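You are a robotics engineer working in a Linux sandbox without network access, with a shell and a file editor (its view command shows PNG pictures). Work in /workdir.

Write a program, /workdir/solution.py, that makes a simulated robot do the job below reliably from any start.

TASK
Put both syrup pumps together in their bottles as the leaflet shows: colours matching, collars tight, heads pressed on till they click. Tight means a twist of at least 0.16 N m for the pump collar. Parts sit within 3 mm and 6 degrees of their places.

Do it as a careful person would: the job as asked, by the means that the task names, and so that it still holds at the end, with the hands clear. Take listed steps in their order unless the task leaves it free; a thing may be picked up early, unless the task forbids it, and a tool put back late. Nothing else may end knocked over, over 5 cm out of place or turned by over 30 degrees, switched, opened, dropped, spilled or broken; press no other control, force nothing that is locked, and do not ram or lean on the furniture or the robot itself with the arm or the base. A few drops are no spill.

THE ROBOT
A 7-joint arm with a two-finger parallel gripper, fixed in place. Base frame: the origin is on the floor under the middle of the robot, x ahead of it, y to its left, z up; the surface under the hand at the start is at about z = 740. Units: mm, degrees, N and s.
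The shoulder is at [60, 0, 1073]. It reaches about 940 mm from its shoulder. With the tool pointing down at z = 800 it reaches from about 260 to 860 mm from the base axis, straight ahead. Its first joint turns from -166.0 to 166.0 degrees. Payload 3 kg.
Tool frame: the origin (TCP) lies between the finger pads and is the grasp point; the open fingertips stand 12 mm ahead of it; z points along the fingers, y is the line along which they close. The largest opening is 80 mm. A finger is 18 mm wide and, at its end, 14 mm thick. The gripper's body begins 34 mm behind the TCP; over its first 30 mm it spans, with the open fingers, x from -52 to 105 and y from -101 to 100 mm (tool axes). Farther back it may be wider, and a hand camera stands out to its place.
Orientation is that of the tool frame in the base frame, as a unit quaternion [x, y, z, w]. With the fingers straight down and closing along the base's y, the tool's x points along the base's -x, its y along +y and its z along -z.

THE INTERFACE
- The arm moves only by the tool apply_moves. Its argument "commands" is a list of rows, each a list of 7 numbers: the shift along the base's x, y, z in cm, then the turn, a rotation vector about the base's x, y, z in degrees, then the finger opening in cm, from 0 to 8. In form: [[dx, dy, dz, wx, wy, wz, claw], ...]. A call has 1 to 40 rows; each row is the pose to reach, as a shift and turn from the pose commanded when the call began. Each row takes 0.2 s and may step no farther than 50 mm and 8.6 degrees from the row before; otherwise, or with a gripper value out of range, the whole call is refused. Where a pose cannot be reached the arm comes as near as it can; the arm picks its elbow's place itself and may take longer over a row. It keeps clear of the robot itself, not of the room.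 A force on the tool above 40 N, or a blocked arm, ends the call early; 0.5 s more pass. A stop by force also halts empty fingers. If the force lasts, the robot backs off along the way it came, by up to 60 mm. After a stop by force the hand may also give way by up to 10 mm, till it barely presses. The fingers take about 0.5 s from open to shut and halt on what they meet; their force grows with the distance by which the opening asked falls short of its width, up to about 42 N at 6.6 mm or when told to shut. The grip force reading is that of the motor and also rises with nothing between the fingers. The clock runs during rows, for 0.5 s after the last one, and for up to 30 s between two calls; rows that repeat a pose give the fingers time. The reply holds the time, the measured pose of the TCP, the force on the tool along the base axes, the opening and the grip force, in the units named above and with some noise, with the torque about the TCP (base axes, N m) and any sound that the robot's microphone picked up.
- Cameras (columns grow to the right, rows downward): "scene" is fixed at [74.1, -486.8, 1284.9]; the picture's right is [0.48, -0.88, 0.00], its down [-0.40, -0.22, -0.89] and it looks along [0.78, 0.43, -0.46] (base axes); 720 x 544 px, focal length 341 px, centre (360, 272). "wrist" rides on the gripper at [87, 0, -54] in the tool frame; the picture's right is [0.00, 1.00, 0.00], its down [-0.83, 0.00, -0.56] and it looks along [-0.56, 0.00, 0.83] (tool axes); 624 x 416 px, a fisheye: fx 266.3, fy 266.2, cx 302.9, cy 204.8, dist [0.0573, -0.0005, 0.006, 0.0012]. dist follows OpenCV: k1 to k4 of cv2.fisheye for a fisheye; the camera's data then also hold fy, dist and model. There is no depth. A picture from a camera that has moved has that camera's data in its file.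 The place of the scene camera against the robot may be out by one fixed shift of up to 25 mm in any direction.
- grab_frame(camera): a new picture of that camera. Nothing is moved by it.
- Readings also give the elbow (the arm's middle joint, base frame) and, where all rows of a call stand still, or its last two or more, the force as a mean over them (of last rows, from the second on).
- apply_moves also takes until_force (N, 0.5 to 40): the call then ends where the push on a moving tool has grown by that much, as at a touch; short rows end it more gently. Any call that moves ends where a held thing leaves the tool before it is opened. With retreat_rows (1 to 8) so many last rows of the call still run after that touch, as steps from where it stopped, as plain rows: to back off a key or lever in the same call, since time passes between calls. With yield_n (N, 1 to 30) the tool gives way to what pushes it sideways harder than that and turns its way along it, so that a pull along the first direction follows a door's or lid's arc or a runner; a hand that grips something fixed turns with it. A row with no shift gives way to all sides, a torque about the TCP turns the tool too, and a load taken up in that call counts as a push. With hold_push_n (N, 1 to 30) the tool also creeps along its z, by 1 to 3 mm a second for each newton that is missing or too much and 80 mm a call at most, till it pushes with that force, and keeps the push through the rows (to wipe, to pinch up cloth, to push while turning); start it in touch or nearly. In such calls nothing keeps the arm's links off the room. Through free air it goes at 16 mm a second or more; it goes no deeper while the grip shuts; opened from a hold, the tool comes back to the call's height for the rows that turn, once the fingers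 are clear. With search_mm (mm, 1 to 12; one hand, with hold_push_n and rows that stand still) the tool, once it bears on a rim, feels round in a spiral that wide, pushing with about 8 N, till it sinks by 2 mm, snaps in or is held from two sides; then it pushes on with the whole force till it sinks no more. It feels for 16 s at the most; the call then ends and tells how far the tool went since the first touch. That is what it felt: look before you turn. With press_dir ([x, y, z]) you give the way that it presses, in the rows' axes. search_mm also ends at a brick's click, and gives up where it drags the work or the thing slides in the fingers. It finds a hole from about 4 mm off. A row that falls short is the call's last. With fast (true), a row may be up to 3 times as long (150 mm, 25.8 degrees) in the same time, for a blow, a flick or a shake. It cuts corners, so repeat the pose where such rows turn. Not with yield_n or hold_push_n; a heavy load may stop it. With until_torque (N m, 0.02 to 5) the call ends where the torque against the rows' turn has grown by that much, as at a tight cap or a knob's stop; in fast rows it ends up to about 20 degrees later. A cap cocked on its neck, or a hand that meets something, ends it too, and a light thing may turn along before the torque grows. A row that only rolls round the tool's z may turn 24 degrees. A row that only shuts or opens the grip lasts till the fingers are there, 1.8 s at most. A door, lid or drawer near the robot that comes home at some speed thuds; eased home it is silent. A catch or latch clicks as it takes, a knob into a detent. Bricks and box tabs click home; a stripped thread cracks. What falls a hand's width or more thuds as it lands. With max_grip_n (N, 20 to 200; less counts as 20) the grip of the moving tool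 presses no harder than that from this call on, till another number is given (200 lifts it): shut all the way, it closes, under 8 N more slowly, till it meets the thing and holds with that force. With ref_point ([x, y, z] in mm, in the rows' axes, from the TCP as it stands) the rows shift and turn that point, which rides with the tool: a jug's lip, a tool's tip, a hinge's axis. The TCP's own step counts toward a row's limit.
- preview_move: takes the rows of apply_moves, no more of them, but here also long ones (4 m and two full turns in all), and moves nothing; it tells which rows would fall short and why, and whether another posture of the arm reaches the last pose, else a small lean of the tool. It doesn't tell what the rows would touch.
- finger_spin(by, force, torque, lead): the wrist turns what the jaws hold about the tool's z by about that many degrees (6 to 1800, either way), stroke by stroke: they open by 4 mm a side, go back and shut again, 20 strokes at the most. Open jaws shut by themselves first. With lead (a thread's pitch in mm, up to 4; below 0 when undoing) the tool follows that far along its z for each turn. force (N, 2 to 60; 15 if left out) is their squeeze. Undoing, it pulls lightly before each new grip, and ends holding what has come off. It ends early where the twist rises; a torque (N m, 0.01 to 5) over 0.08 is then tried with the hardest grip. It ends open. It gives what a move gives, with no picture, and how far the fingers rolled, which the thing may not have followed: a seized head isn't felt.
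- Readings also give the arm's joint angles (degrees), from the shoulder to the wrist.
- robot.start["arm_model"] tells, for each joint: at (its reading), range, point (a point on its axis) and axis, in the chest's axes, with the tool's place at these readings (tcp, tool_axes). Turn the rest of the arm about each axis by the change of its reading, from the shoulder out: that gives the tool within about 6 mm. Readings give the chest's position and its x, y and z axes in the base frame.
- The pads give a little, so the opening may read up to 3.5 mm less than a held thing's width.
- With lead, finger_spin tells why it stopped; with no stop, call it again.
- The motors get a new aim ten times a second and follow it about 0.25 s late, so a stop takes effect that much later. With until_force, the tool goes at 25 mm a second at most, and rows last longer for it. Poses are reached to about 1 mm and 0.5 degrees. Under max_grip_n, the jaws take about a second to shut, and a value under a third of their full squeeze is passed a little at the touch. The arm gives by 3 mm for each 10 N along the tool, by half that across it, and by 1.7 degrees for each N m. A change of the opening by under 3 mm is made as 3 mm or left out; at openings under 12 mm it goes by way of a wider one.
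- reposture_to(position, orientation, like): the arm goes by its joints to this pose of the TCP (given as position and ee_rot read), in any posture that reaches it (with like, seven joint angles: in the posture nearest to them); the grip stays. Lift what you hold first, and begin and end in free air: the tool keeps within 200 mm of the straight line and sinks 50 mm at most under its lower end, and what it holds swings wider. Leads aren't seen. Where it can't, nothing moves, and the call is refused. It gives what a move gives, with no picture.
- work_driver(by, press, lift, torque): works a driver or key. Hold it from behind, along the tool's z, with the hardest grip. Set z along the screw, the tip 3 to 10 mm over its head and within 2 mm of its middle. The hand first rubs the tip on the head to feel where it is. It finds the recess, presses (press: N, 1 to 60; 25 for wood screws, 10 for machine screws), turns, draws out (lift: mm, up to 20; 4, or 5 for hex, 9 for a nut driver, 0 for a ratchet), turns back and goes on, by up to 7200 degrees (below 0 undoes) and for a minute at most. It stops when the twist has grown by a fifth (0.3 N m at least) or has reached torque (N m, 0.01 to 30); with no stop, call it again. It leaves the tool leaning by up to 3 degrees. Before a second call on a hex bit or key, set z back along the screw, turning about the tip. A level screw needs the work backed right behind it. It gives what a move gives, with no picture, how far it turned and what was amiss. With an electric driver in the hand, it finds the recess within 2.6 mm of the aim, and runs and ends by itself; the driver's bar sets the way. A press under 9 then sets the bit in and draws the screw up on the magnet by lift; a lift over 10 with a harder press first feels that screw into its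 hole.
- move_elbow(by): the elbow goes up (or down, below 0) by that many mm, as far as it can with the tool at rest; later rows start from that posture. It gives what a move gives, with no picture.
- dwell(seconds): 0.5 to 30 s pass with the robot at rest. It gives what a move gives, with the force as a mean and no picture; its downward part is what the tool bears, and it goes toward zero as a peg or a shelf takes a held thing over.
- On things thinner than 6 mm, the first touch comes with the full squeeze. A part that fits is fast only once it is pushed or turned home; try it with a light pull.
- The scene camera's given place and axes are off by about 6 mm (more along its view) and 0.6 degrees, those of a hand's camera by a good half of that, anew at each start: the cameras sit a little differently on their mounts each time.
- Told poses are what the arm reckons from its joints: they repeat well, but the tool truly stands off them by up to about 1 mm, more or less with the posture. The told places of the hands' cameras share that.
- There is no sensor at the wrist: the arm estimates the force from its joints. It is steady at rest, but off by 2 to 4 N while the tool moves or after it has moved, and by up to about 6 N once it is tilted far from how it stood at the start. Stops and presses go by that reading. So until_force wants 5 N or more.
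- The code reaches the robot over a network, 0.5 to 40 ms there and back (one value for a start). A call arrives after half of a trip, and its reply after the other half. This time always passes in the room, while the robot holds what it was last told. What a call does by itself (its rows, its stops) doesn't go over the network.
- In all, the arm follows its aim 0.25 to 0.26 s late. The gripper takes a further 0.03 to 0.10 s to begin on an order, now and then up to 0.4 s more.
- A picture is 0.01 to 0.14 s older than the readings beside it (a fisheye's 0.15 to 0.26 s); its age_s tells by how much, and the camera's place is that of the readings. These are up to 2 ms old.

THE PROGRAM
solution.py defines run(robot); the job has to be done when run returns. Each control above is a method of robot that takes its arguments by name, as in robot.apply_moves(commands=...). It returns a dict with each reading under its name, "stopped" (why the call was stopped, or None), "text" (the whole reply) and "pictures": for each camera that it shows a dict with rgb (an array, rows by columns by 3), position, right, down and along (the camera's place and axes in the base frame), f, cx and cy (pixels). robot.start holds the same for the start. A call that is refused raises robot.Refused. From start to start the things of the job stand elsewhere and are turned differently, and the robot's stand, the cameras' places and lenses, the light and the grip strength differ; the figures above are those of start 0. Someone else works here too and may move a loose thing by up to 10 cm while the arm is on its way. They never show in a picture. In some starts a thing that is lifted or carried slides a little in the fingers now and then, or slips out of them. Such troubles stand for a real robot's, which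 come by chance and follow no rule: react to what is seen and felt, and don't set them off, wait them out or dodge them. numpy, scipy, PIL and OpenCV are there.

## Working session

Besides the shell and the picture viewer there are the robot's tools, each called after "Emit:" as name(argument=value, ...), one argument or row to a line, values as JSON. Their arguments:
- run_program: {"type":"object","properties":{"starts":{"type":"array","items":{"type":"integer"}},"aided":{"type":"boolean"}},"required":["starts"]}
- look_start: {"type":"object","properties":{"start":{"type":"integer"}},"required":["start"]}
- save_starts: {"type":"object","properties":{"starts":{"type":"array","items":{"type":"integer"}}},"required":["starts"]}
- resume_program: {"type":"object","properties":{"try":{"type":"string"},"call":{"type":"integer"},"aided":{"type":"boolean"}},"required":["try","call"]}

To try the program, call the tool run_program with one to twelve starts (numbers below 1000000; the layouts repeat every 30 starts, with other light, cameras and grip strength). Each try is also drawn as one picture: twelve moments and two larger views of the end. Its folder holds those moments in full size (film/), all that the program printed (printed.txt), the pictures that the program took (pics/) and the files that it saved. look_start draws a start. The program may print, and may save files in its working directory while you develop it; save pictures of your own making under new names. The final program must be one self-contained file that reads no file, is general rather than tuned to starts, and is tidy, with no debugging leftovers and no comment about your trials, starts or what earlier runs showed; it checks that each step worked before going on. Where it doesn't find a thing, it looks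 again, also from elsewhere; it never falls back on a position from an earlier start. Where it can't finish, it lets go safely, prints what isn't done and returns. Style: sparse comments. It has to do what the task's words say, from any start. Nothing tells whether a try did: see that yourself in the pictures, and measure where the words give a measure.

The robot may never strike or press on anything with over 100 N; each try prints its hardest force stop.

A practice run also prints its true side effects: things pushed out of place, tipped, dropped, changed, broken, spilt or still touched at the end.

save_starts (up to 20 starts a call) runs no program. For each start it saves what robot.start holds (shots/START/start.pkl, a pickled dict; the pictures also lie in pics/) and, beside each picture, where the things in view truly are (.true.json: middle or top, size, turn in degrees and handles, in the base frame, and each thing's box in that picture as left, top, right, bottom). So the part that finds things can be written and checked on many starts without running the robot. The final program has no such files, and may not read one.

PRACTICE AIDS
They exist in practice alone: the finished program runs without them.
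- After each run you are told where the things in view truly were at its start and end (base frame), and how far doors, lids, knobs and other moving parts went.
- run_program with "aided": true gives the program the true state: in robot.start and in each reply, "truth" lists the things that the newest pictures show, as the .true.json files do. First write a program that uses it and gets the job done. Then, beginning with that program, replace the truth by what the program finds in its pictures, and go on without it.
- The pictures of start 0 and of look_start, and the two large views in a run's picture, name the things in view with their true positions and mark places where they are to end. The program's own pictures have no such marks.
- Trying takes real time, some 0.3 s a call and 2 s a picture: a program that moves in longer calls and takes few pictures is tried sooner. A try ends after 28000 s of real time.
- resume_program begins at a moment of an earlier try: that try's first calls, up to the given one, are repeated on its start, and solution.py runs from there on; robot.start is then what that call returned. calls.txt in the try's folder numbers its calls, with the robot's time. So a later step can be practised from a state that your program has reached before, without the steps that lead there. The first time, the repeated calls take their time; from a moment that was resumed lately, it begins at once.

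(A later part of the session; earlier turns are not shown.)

View /workdir/m0.jpg

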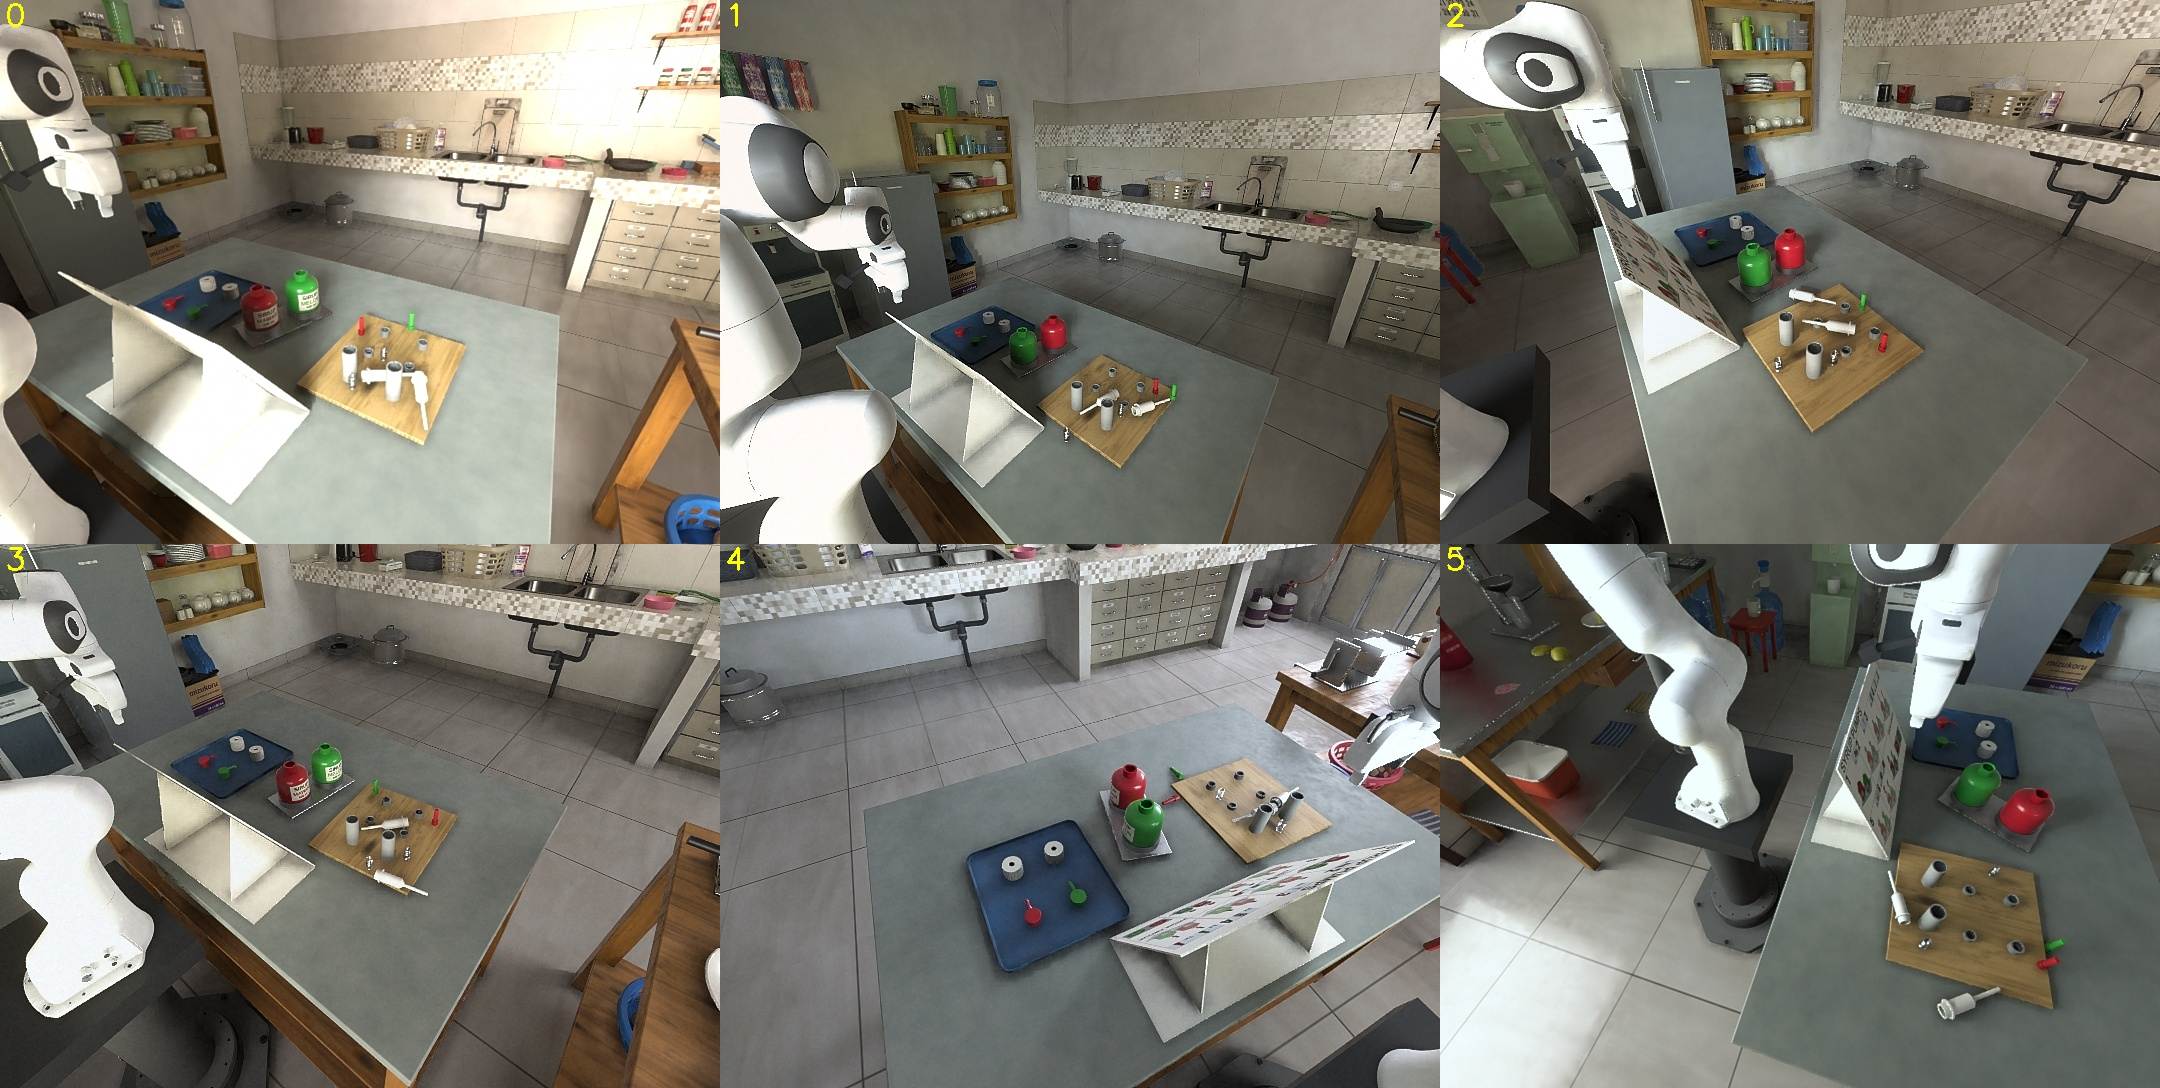

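View /workdir/m1.jpg

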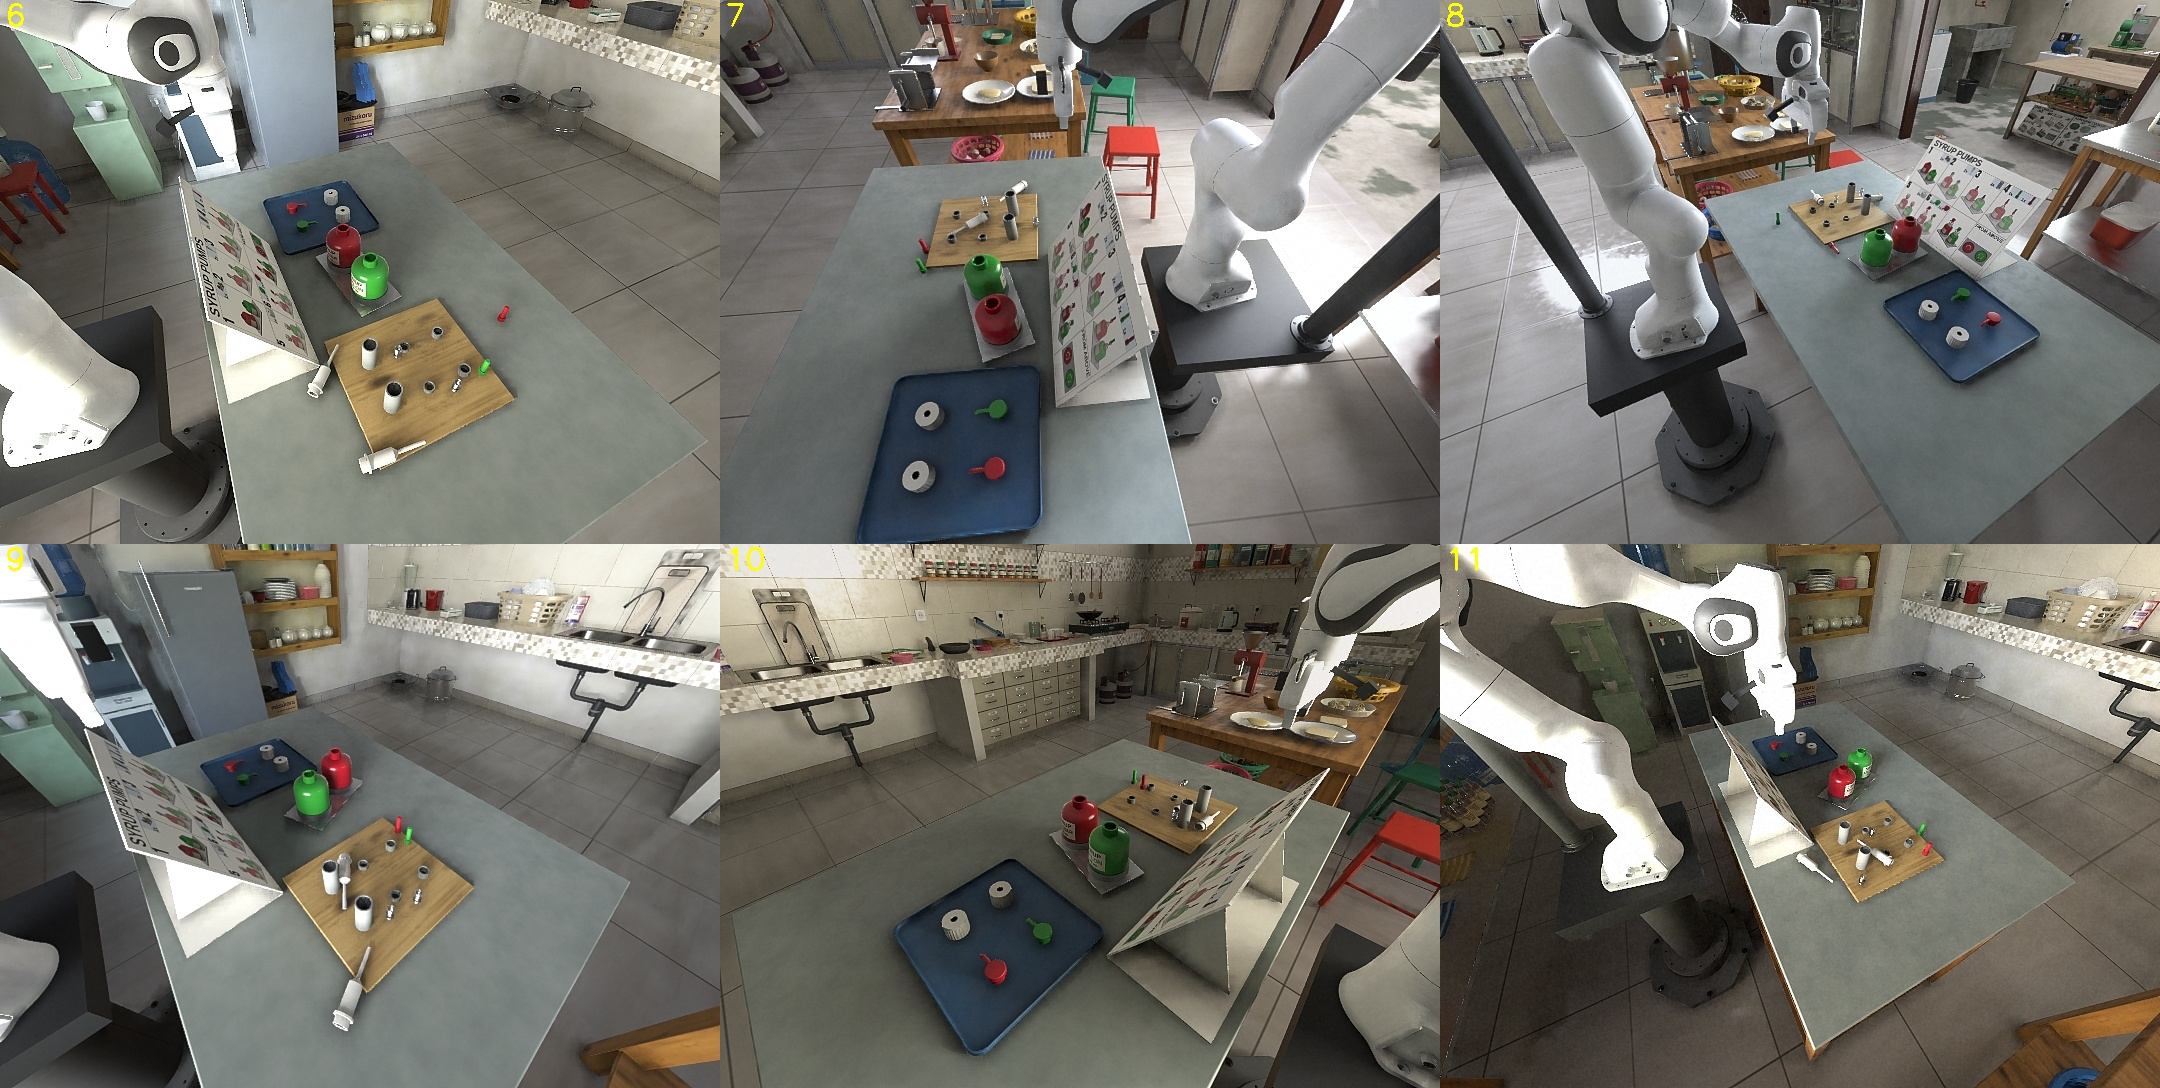

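View /workdir/m2.jpg

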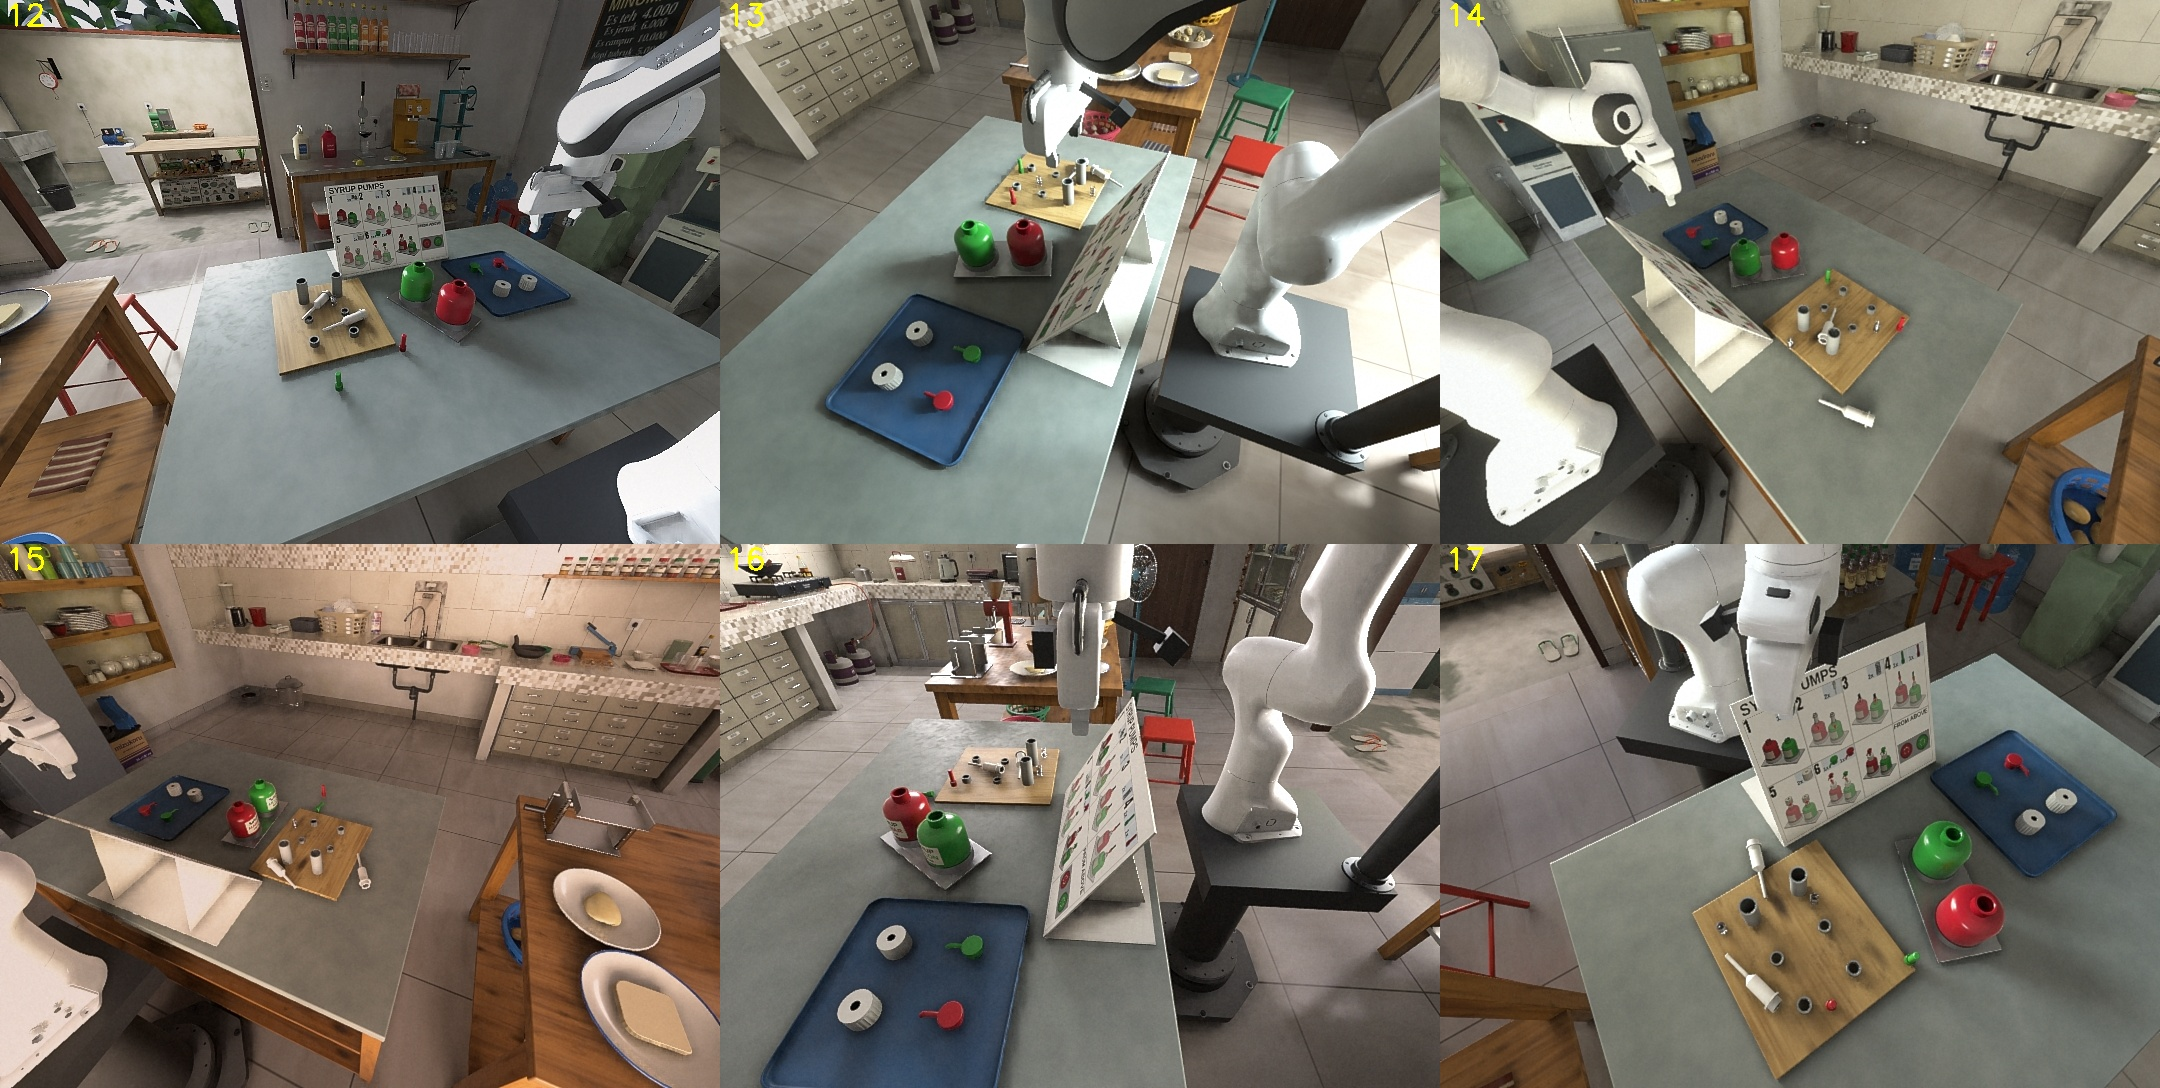

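```bash
mkdir -p /workdir/dev; cd /workdir; cat > dev/lib0.py <<'EOF'
import numpy as np, cv2, time, pickle
from scipy.spatial.transform import Rotation as Rot
DOWN = np.array([[-1.,0,0],[0,1,0],[0,0,-1]])
def Rz(d): return Rot.from_euler('z',d,degrees=True).as_matrix()
def Ry(d): return Rot.from_euler('y',d,degrees=True).as_matrix()
def Rx(d): return Rot.from_euler('x',d,degrees=True).as_matrix()
def rv(R): return np.degrees(Rot.from_matrix(R).as_rotvec())
def Rv(v): return Rot.from_rotvec(np.radians(v)).as_matrix()
class Arm:
    def __init__(s, robot):
        s.r=robot; s.take(robot.start); s.claw=s.last['width']/10; s.claw=min(8,s.claw); s.n=0
        s.cp=s.p.copy(); s.cR=s.R.copy()
    def take(s,rep):
        s.last=rep; s.p=np.array(rep['position'],float); s.R=Rot.from_quat(rep['ee_rot']).as_matrix(); return rep
    def go(s,p=None,R=None,claw=None,step=40,astep=7,hold=1,**kw):
        p=s.cp if p is None else np.array(p,float); R=s.cR if R is None else R
        if claw is not None: s.claw=claw
        d=p-s.cp; w=rv(R@s.cR.T)
        n=int(max(1,np.ceil(np.linalg.norm(d)/step),np.ceil(np.linalg.norm(w)/astep)))
        k=0
        while k<n:
            m=min(n-k,38)
            rows=[[*(d*i/n/10),*(w*i/n),s.claw] for i in list(range(1,m+1))+[m]*hold]
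            t=time.time()
            rep=s.take(s.r.apply_moves(commands=[[float(x) for x in r] for r in rows],**kw))
            s.cp=s.cp+d*m/n; s.cR=Rv(w*m/n)@s.cR
            k+=m
            if rep['stopped'] or np.linalg.norm(s.cp-s.p)>6:
                print('  STOP',rep['stopped'],'err',(s.p-s.cp).round(1)); s.cp=s.p.copy(); s.cR=s.R.copy(); break
        print('go',p.round(1),'err',(s.p-p).round(1),'F',rep['contact_force'],'w',rep['width'],rep['finger_force'],'q',rep['joint angles'],'t',rep['clock'],list(rep['pictures']) if 'pictures' in rep else None,'%.1fs'%(time.time()-t))
        return rep
    def snap(s,name,cam='wrist'):
        rep=s.r.grab_frame(camera=cam)
        pickle.dump(rep,open(name+'.pkl','wb'))
        return rep
EOF
cat > dev/e1.py <<'EOF'
def run(robot):
    a=Arm(robot)
    r=a.go([600,-30,1120])
    print(r.keys()); print(r['text'])
    r=a.snap('a'); print(r.keys()); print(r['text'])
    a.go([790,-30,1060],Ry(-25)@DOWN); a.dwell=robot.dwell(seconds=0.5); a.snap('b')
    for y in (110,-30,-170):
        a.go([860,y,1020],Ry(-25)@DOWN); robot.dwell(seconds=0.5); a.snap('c%d'%y)
EOF
cat dev/lib0.py dev/e1.py > solution.py
```

```text
(no output)
```

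Emit:
run_program(
  starts=[8],
  aided=true,
)

```text
start 8: the program ran to its end; ended at 14 s after 14 calls; force stops 0; side effects: none; picture: runs/003_start8/film.png
truly, at the start (base frame, mm): syrup stand middle [693.0, -38.0, 803.0], turned -175.0 degrees; pump barrel middle [660.0, 378.0, 761.0], turned -10.0 degrees; pump spring middle [715.0, 319.0, 764.0], turned -55.0 degrees; red plunger middle [556.0, 75.0, 747.0], turned -177.0 degrees; pump barrel middle [833.0, 268.0, 762.0], turned 78.0 degrees; green plunger middle [456.0, 302.0, 765.0], turned 166.0 degrees; pump collar middle [630.0, -280.0, 760.0], turned -90.0 degrees; red pump head middle [745.0, -380.0, 756.0], turned -90.0 degrees; pump collar middle [630.0, -380.0, 760.0], turned -90.0 degrees; green pump head middle [745.0, -280.0, 756.0], turned -90.0 degrees; drying board middle [690.0, 250.0, 782.0], turned -90.0 degrees
truly, at the end (base frame, mm): syrup stand middle [693.0, -38.0, 803.0], turned -175.0 degrees; pump barrel middle [660.0, 378.0, 761.0], turned -10.0 degrees; red plunger middle [556.0, 75.0, 747.0], turned -177.0 degrees; pump barrel middle [833.0, 268.0, 762.0], turned 78.0 degrees; green plunger middle [456.0, 302.0, 765.0], turned 166.0 degrees; pump collar middle [630.0, -280.0, 760.0], turned -90.0 degrees; red pump head middle [745.0, -380.0, 756.0], turned -90.0 degrees; pump collar middle [630.0, -380.0, 760.0], turned -90.0 degrees; green pump head middle [745.0, -280.0, 756.0], turned -90.0 degrees; syrup pump leaflet middle [950.0, -40.0, 873.0], turned -90.0 degrees; pump tray middle [690.0, -330.0, 746.0], turned -90.0 degrees
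go [ 600.  -30. 1120.] err [ 0.  -0.4 -0.6] F [0.7, 1.4, 0.2] w 80.0 0.0 q [11.7, -3.0, -14.6, 114.7, -0.9, 68.3, -2.7] t 2.2 [] 1.4s
dict_keys(['stopped', 'text', 'clock', 'position', 'ee_rot', 'contact_force', 'torque', 'width', 'finger_force', 'joint angles', 'elbow', "joints allow a turn about the tool's z of", 'chest position', 'chest axes', 'truth', 'pictures'])
clock: 2.2
position: [600.0, -30.4, 1119.4]
ee_rot: [-0.001, 1.0, -0.001, -0.002]
contact_force: [0.7, 1.4, 0.2]
torque: [-0.08, 0.05, -0.05]
width: 80.0
finger_force: 0.0
joint angles: [11.7, -3.0, -14.6, 114.7, -0.9, 68.3, -2.7]
elbow: [125.9, -8.0, 1392.8]
joints allow a turn about the tool's z of: [120.0, -200.0]
chest position: [-0.1, 0.0, 1073.2]
chest axes: [[1.0, -0.0001, 0.0], [0.0001, 1.0, 0.0], [0.0, 0.0, 1.0]]
dict_keys(['stopped', 'text', 'taken', 'truth', 'pictures'])
taken
go [ 790.  -30. 1060.] err [ 0.5 -0.3 -0.1] F [-0.4, -1.1, 0.7] w 80.0 0.1 q [8.6, 22.0, -12.4, 99.2, 9.5, 34.9, -8.7] t 3.9 [] 1.0s
go [ 860.  110. 1020.] err [-0.2  0.1 -0.1] F [0.5, -0.8, 0.3] w 80.0 0.0 q [17.0, 39.0, -11.7, 78.1, 5.3, 39.0, 5.9] t 6.7 [] 1.1s
go [ 860.  -30. 1020.] err [-0.4 -0.7  0.2] F [0.6, -0.3, 0.5] w 80.0 0.1 q [6.2, 37.3, -11.0, 80.8, 11.6, 37.9, -8.7] t 9.3 [] 0.9s
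go [ 860. -170. 1020.] err [-0.1 -0.4  0.6] F [-0.7, -2.1, 0.7] w 80.0 0.1 q [-6.7, 41.2, -8.5, 73.5, 15.8, 42.1, -21.4] t 12.6 [] 1.2s
```

```bash
cd /workdir; ls -R runs/003_start8; cat runs/003_start8/calls.txt | head -20; python3 -c "
import pickle,cv2,numpy as np
ims=[pickle.load(open(f'runs/003_start8/{n}.pkl','rb'))['pictures']['wrist']['rgb'][::-1,::-1,::-1] for n in ['b','c110','c-30','c-170']]
cv2.imwrite('v.png',cv2.resize(np.vstack([np.hstack(ims[:2]),np.hstack(ims[2:])]),None,fx=1.6,fy=1.6,interpolation=cv2.INTER_CUBIC))
print(pickle.load(open(f'runs/003_start8/b.pkl','rb'))['truth'])
"
```

```text
runs/003_start8:
a.pkl
b.pkl
c-170.pkl
c-30.pkl
c110.pkl
calls.txt
film
film.png
pics
printed.txt
solution.py

runs/003_start8/film:
00_0s.png
01_0s.png
02_7s.png
03_7s.png
04_7s.png
05_7s.png
06_13s.png
07_13s.png
08_13s.png
09_13s.png
10_14s.png
11_14s.png

runs/003_start8/pics:
000_scene.json
000_scene.png
000_wrist.json
000_wrist.png
002_wrist.json
002_wrist.png
005_wrist.json
005_wrist.png
009_wrist.json
009_wrist.png
012_wrist.json
012_wrist.png
016_wrist.json
016_wrist.png
1 2.2 s apply_moves
2 2.2 s grab_frame
3 3.9 s apply_moves
4 5.0 s dwell
5 5.0 s grab_frame
6 6.7 s apply_moves
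7 7.7 s dwell
8 7.8 s grab_frame
9 9.3 s apply_moves
10 10.3 s dwell
11 10.3 s grab_frame
12 12.6 s apply_moves
13 13.6 s dwell
14 13.7 s grab_frame
[{'name': 'syrup stand', 'centre': [693.0, -38.0, 803.0], 'size': [240.0, 120.0, 126.0], 'yaw': -175.0, 'tilt': 0, 'foot_top_z': [740.0, 866.0]}, {'name': 'pump barrel', 'centre': [660.0, 378.0, 761.0], 'size': [32.0, 32.0, 122.0], 'yaw': -10.0, 'tilt': 85, 'foot_top_z': [738.0, 783.0]}, {'name': 'pump spring', 'centre': [715.0, 319.0, 764.0], 'size': [16.0, 15.0, 30.0], 'yaw': -55.0, 'tilt': 0, 'foot_top_z': [749.0, 779.0]}, {'name': 'red plunger', 'centre': [556.0, 75.0, 747.0], 'size': [17.0, 17.0, 50.0], 'yaw': -177.0, 'tilt': 94, 'foot_top_z': [734.0, 761.0]}, {'name': 'pump barrel', 'centre': [833.0, 268.0, 762.0], 'size': [32.0, 32.0, 122.0], 'yaw': 78.0, 'tilt': 97, 'foot_top_z': [735.0, 788.0]}, {'name': 'pump spring', 'centre': [835.0, 317.0, 764.0], 'size': [16.0, 15.0, 30.0], 'yaw': -162.0, 'tilt': 0, 'foot_top_z': [749.0, 779.0]}, {'name': 'green plunger', 'centre': [456.0, 302.0, 765.0], 'size': [17.0, 17.0, 50.0], 'yaw': 166.0, 'tilt': 0, 'foot_top_z': [740.0, 790.0]}, {'name': 'pump collar', 'centre': [630.0, -280.0, 760.0], 'size': [43.0, 43.0, 33.0], 'yaw': -90.0, 'tilt': 0, 'foot_top_z': [744.0, 777.0]}, {'name': 'red pump head', 'centre': [745.0, -380.0, 756.0], 'size': [34.0, 64.0, 24.0], 'yaw': -90.0, 'tilt': 0, 'foot_top_z': [744.0, 768.0]}, {'name': 'pump collar', 'centre': [630.0, -380.0, 760.0], 'size': [43.0, 43.0, 33.0], 'yaw': -90.0, 'tilt': 0, 'foot_top_z': [744.0, 777.0]}, {'name': 'green pump head', 'centre': [745.0, -280.0, 756.0], 'size': [34.0, 64.0, 24.0], 'yaw': -90.0, 'tilt': 0, 'foot_top_z': [744.0, 768.0]}, {'name': 'syrup pump leaflet', 'centre': [950.0, -40.0, 873.0], 'size': [420.0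, 193.0, 265.0], 'yaw': -90.0, 'tilt': 0, 'foot_top_z': [740.0, 1005.0]}, {'name': 'drying board', 'centre': [690.0, 250.0, 782.0], 'size': [280.0, 300.0, 84.0], 'yaw': -90.0, 'tilt': 0, 'foot_top_z': [740.0, 824.0]}, {'name': 'pump tray', 'centre': [690.0, -330.0, 746.0], 'size': [280.0, 300.0, 13.0], 'yaw': -90.0, 'tilt': 0, 'foot_top_z': [740.0, 753.0]}]
```

View /workdir/v.png

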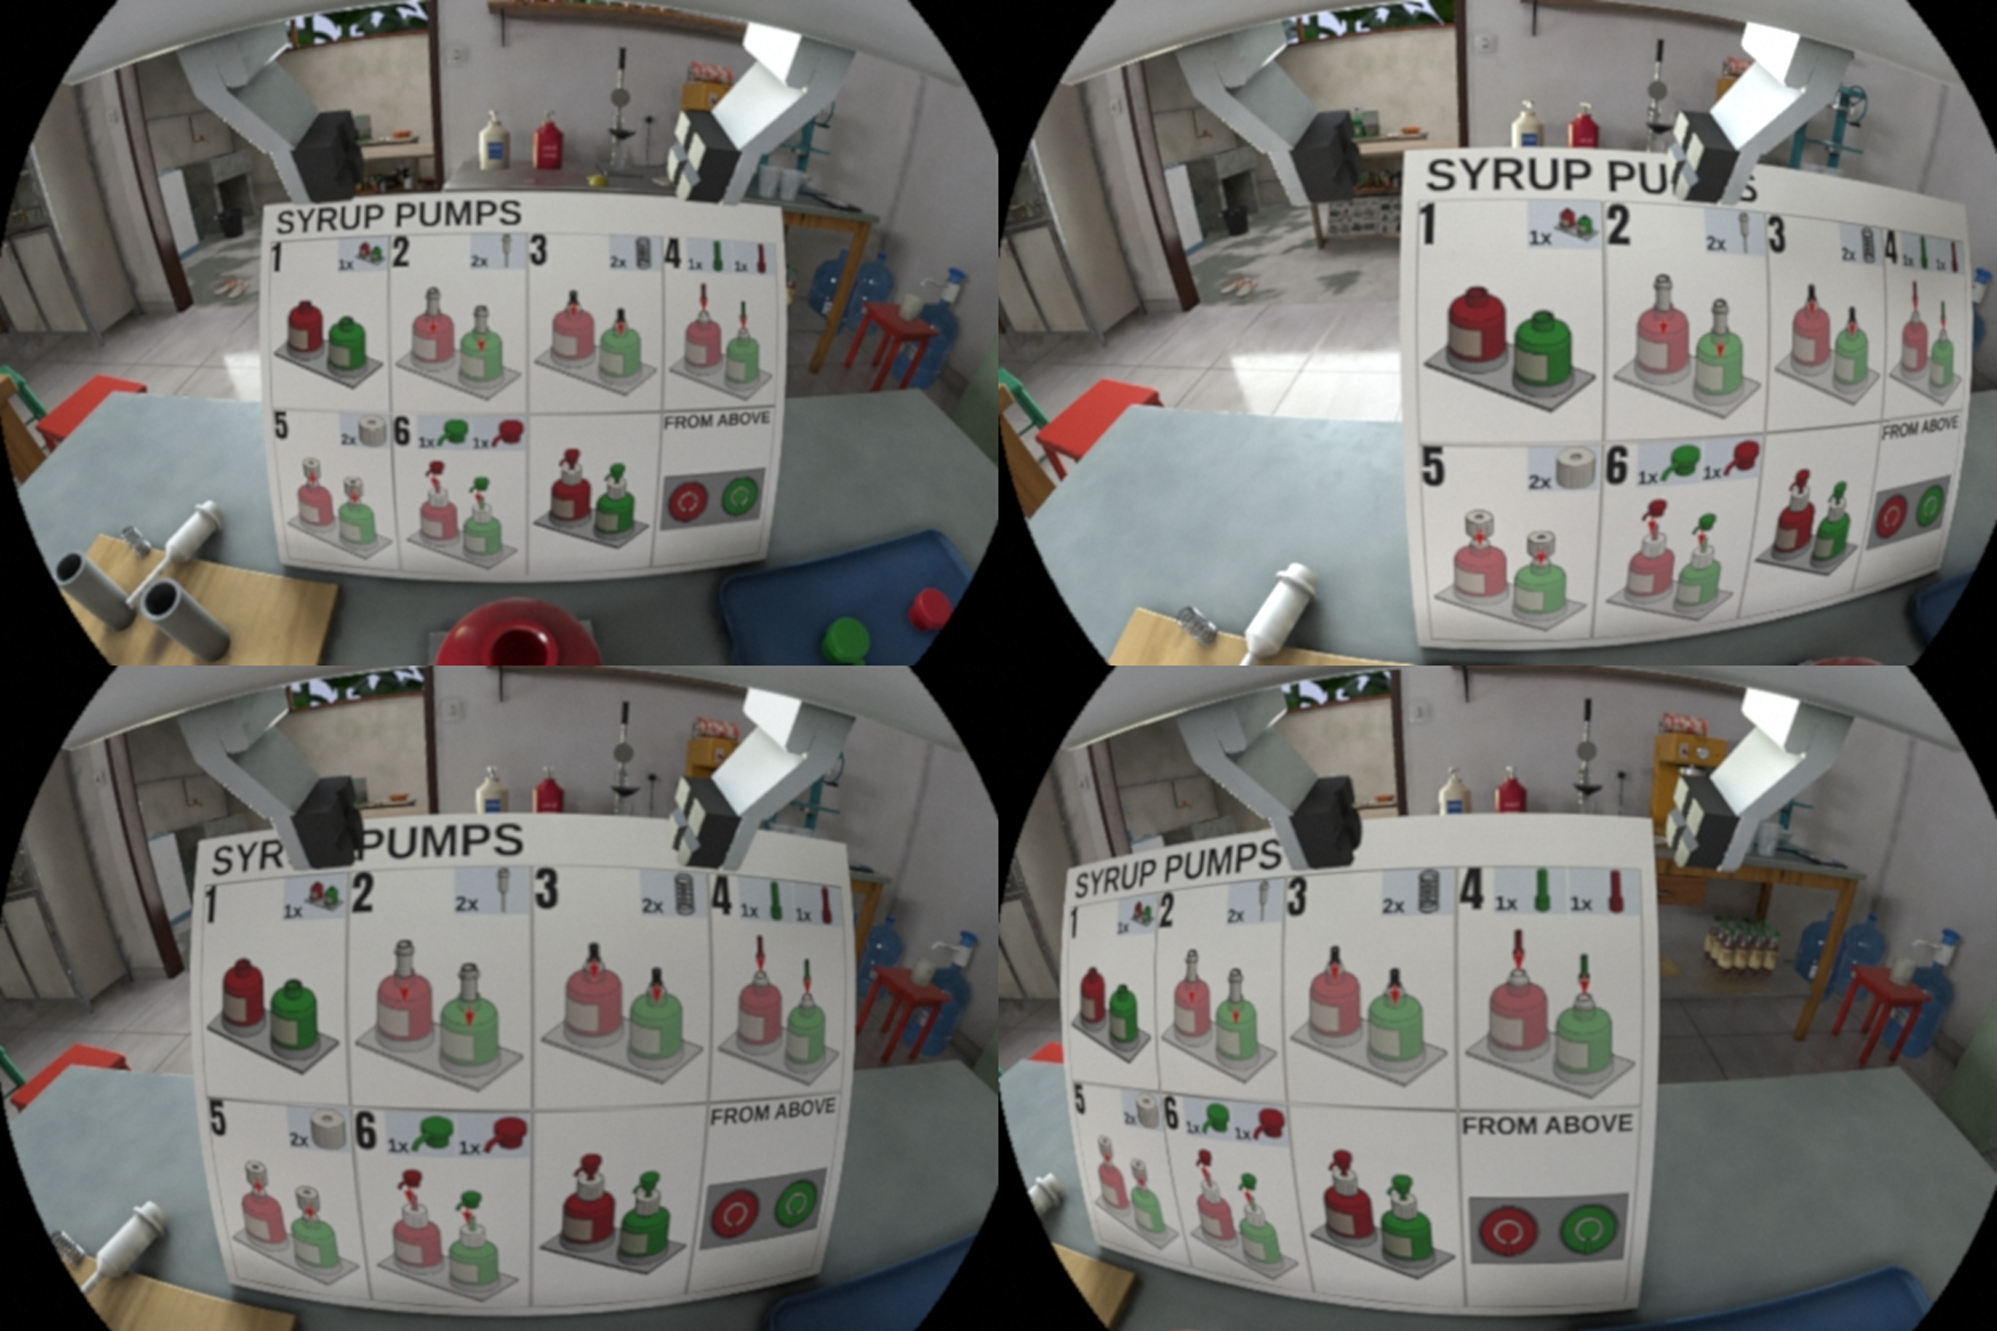

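```bash
cd /workdir; cat > dev/e2.py <<'EOF'
CAM=np.array([87,0,-54.]); ALONG=np.array([-0.56,0,0.828])
def view(a,target,dist,az,el,name,off=0):
    # az: heading of the view, el: degrees below the horizon
    R=Rz(az)@Ry(el-56+off)@DOWN
    d=Rz(az)@np.array([np.cos(np.radians(el)),0,-np.sin(np.radians(el))])
    p=np.array(target)-d*dist-R@CAM
    a.go(p,R,hold=3); a.r.dwell(seconds=0.5); a.snap(name)
def run(robot):
    a=Arm(robot)
    a.go([600,-30,1120])
    a.go([790,-30,1060],Ry(-25)@DOWN)
    view(a,[915,-190,800],140,0,35,'l1')
    view(a,[915,-90,800],140,0,35,'l2')
    view(a,[915,10,800],140,0,35,'l3')
    a.go(a.cp+[-50,0,100])
    a.go([700,-200,1000],DOWN)
    view(a,[745,-330,756],150,0,56,'h1')
    view(a,[745,-280,756],135,0,30,'h2',off=15)
    a.go(a.cp+[0,0,100])
    view(a,[630,-280,760],135,0,56,'c1')
    view(a,[630,-280,760],135,0,85,'c2',off=-15)
    a.go(a.cp+[0,0,200])
    view(a,[633,-43,866],135,0,56,'b1')
    view(a,[633,-43,866],135,0,85,'b2',off=-15)
    view(a,[633,-43,866],135,0,15,'b3',off=15)
    a.go(a.cp+[0,0,100])
    view(a,[456,302,765],135,0,56,'p1')
    view(a,[456,302,765],135,0,25,'p2',off=25)
    a.go(a.cp+[0,0,200])
    view(a,[660,378,761],150,0,85,'r1',off=-15)
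    view(a,[660,378,761],150,80,70,'r2')
    a.go(a.cp+[0,0,50])
    view(a,[715,319,764],150,0,56,'s1')
EOF
cat dev/lib0.py dev/e2.py > solution.py
cat > dev/show.py <<'EOF'
import sys,pickle,cv2,numpy as np
run=sys.argv[1]; names=sys.argv[2].split(','); sc=float(sys.argv[3]) if len(sys.argv)>3 else 1; nc=int(sys.argv[4]) if len(sys.argv)>4 else 3
crop=list(map(int,sys.argv[5].split(','))) if len(sys.argv)>5 else None
ims=[]
for n in names:
    im=list(pickle.load(open(f'{run}/{n}.pkl','rb'))['pictures'].values())[0]['rgb'][:,:,::-1]
    if crop: im=im[crop[1]:crop[3],crop[0]:crop[2]]
    im=cv2.resize(im[::-1,::-1],None,fx=sc,fy=sc,interpolation=cv2.INTER_CUBIC); cv2.putText(im,n,(5,20),0,0.7,(0,255,255),2); ims.append(im)
while len(ims)%nc: ims.append(ims[0]*0)
cv2.imwrite('/workdir/v.jpg',np.vstack([np.hstack(ims[i:i+nc]) for i in range(0,len(ims),nc)]),[1,92])
EOF
```

```text
(no output)
```

Emit:
run_program(
  starts=[8],
  aided=true,
)

```text
start 8: the program ran to its end; ended at 67 s after 54 calls; force stops 0; side effects: none; picture: runs/004_start8/film.png
truly, at the start (base frame, mm): syrup stand middle [693.0, -38.0, 803.0], turned -175.0 degrees; pump barrel middle [660.0, 378.0, 761.0], turned -10.0 degrees; pump spring middle [715.0, 319.0, 764.0], turned -55.0 degrees; red plunger middle [556.0, 75.0, 747.0], turned -177.0 degrees; pump barrel middle [833.0, 268.0, 762.0], turned 78.0 degrees; green plunger middle [456.0, 302.0, 765.0], turned 166.0 degrees; pump collar middle [630.0, -280.0, 760.0], turned -90.0 degrees; red pump head middle [745.0, -380.0, 756.0], turned -90.0 degrees; pump collar middle [630.0, -380.0, 760.0], turned -90.0 degrees; green pump head middle [745.0, -280.0, 756.0], turned -90.0 degrees; drying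 board middle [690.0, 250.0, 782.0], turned -90.0 degrees
truly, at the end (base frame, mm): syrup stand middle [693.0, -38.0, 803.0], turned -175.0 degrees; pump barrel middle [660.0, 378.0, 761.0], turned -10.0 degrees; pump spring middle [715.0, 319.0, 764.0], turned -55.0 degrees; red plunger middle [556.0, 75.0, 747.0], turned -177.0 degrees; pump barrel middle [833.0, 268.0, 762.0], turned 78.0 degrees; pump spring middle [835.0, 317.0, 764.0], turned -162.0 degrees; green plunger middle [456.0, 302.0, 765.0], turned 166.0 degrees; pump collar middle [630.0, -280.0, 760.0], turned -90.0 degrees; red pump head middle [745.0, -380.0, 756.0], turned -90.0 degrees; pump collar middle [630.0, -380.0, 760.0], turned -90.0 degrees; green pump head middle [745.0, -280.0, 756.0], turned -90.0 degrees; drying board middle [690.0, 250.0, 782.0], turned -90.0 degrees; syrup pump leaflet middle [950.0, -40.0, 873.0], turned -90.0 degrees
1, 82.4, 12.7, 36.8, -6.3] t 14.4 [] 1.7s
go [ 700. -200. 1000.] err [0.5 0.2 0.2] F [0.1, 0.0, 0.7] w 80.0 0.1 q [-2.3, 26.1, -17.7, 94.3, 9.0, 61.1, -22.5] t 17.2 [] 3.0s
go [ 748.1 -330.   826.4] err [ 0.5 -0.5 -0.6] F [0.2, -0.1, -0.5] w 80.0 0.0 q [-15.5, 58.3, -15.8, 66.1, 16.1, 57.7, -32.6] t 20.3 [] 3.9s
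go [ 723.8 -280.   787.1] err [ 0.3 -0.3 -0.1] F [-0.8, -0.2, 1.1] w 80.0 0.0 q [-14.0, 49.3, -10.3, 91.6, 23.0, 31.1, -38.8] t 22.9 [] 1.8s
go [ 723.8 -280.   887.1] err [ 0.2 -0.3  0.2] F [-0.6, -0.4, 0.6] w 80.0 0.1 q [-12.2, 38.5, -13.1, 94.2, 19.5, 39.2, -35.8] t 25.3 [] 1.4s
go [ 641.5 -280.   817.9] err [ 0.7 -0.6  0.4] F [-0.1, -0.3, 0.1] w 80.0 0.0 q [-9.5, 38.5, -17.2, 104.5, 16.6, 39.3, -35.9] t 27.0 [] 1.9s
go [ 689.6 -280.   821. ] err [ 0.5 -0.3 -0.3] F [-0.8, 0.0, -0.9] w 80.0 0.0 q [-9.0, 52.1, -18.9, 77.3, 10.6, 65.7, -27.9] t 29.6 [] 1.7s
go [ 689.6 -280.  1021. ] err [-0.2 -0.3  1.1] F [0.4, 0.1, -0.5] w 80.0 0.1 q [-8.9, 38.9, -20.5, 69.3, 6.7, 86.3, -27.4] t 32.4 [] 2.1s
go [644.5 -43.  923.9] err [-0.1 -0.1  0.2] F [0.5, -1.2, -0.7] w 80.0 0.2 q [12.3, 18.0, -17.0, 118.7, 7.3, 44.4, -9.2] t 34.9 [] 2.7s
go [692.6 -43.  927. ] err [ 0.1  0.2 -0.2] F [-0.9, 0.5, 0.2] w 80.0 0.1 q [9.7, 32.6, -15.9, 92.9, 7.6, 69.7, -8.3] t 37.7 [] 2.0s
go [604.5 -43.  890.5] err [ 0.5 -0.5  0.5] F [-0.1, -0.8, 0.5] w 80.0 0.0 q [-4.8, 13.7, 5.3, 142.2, 31.9, -2.3, -32.2] t 41.0 [] 2.7s
go [604.5 -43.  990.5] err [-0.2 -0.4 -0.2] F [-0.7, -1.8, -1.4] w 80.0 0.0 q [8.3, -1.2, -12.3, 143.3, 7.4, 12.0, -11.1] t 43.4 [] 1.8s
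go [467.5 302.  822.9] err [-0.  -0.4  0.1] F [-1.1, -0.3, 0.4] w 80.0 0.0 q [30.9, 19.5, 5.1, 135.7, -3.8, 25.0, 39.4] t 46.7 [] 3.9s
go [425.8 302.  777.4] err [-0.1 -0.5  0.6] F [-0.1, -0.2, -0.2] w 80.0 0.1 q [42.1, 23.2, -3.5, 142.9, -13.9, 9.9, 52.7] t 49.3 [] 1.7s
go [425.8 302.  977.4] err [-0.2 -0.6  0.2] F [0.0, -0.8, -1.3] w 80.0 0.1 q [39.2, -6.9, 1.2, 143.0, -6.0, 39.5, 44.9] t 52.1 [] 1.8s
go [718.3 378.  837. ] err [-0.1 -0.2  0. ] F [0.8, 0.3, 0.9] w 80.0 0.0 q [28.2, 71.0, -0.2, 37.1, 6.6, 84.2, 26.9] t 55.2 [] 4.6s
go [663.5 397.7 828.5] err [ 0.4 -0.3 -0.2] F [0.8, -0.6, 0.0] w 80.0 0.0 q [32.6, 54.9, 4.6, 68.4, -14.7, 67.7, -37.5] t 59.8 [] 3.6s
go [663.5 397.7 878.5] err [ 0.1 -0.3  0.1] F [1.0, 0.7, -1.4] w 80.0 0.1 q [32.5, 50.5, 5.0, 68.6, -14.4, 71.8, -38.3] t 62.0 [] 1.4s
go [718.1 319.  834.4] err [ 0.2 -0.1 -0.7] F [-1.1, 0.0, -0.2] w 80.0 0.0 q [29.5, 49.1, -4.8, 79.9, 4.4, 51.1, 23.6] t 65.5 [] 3.9s
```

```bash
cd /workdir; python3 dev/show.py runs/004_start8 l1,l2,l3 2.6 3 180,100,430,330; cp v.jpg v1.jpg;  python3 dev/show.py runs/004_start8 h1,h2,c1,c2,b1,b2,b3,p1,p2,r1,r2,s1 1 3
```

```text
(no output)
```

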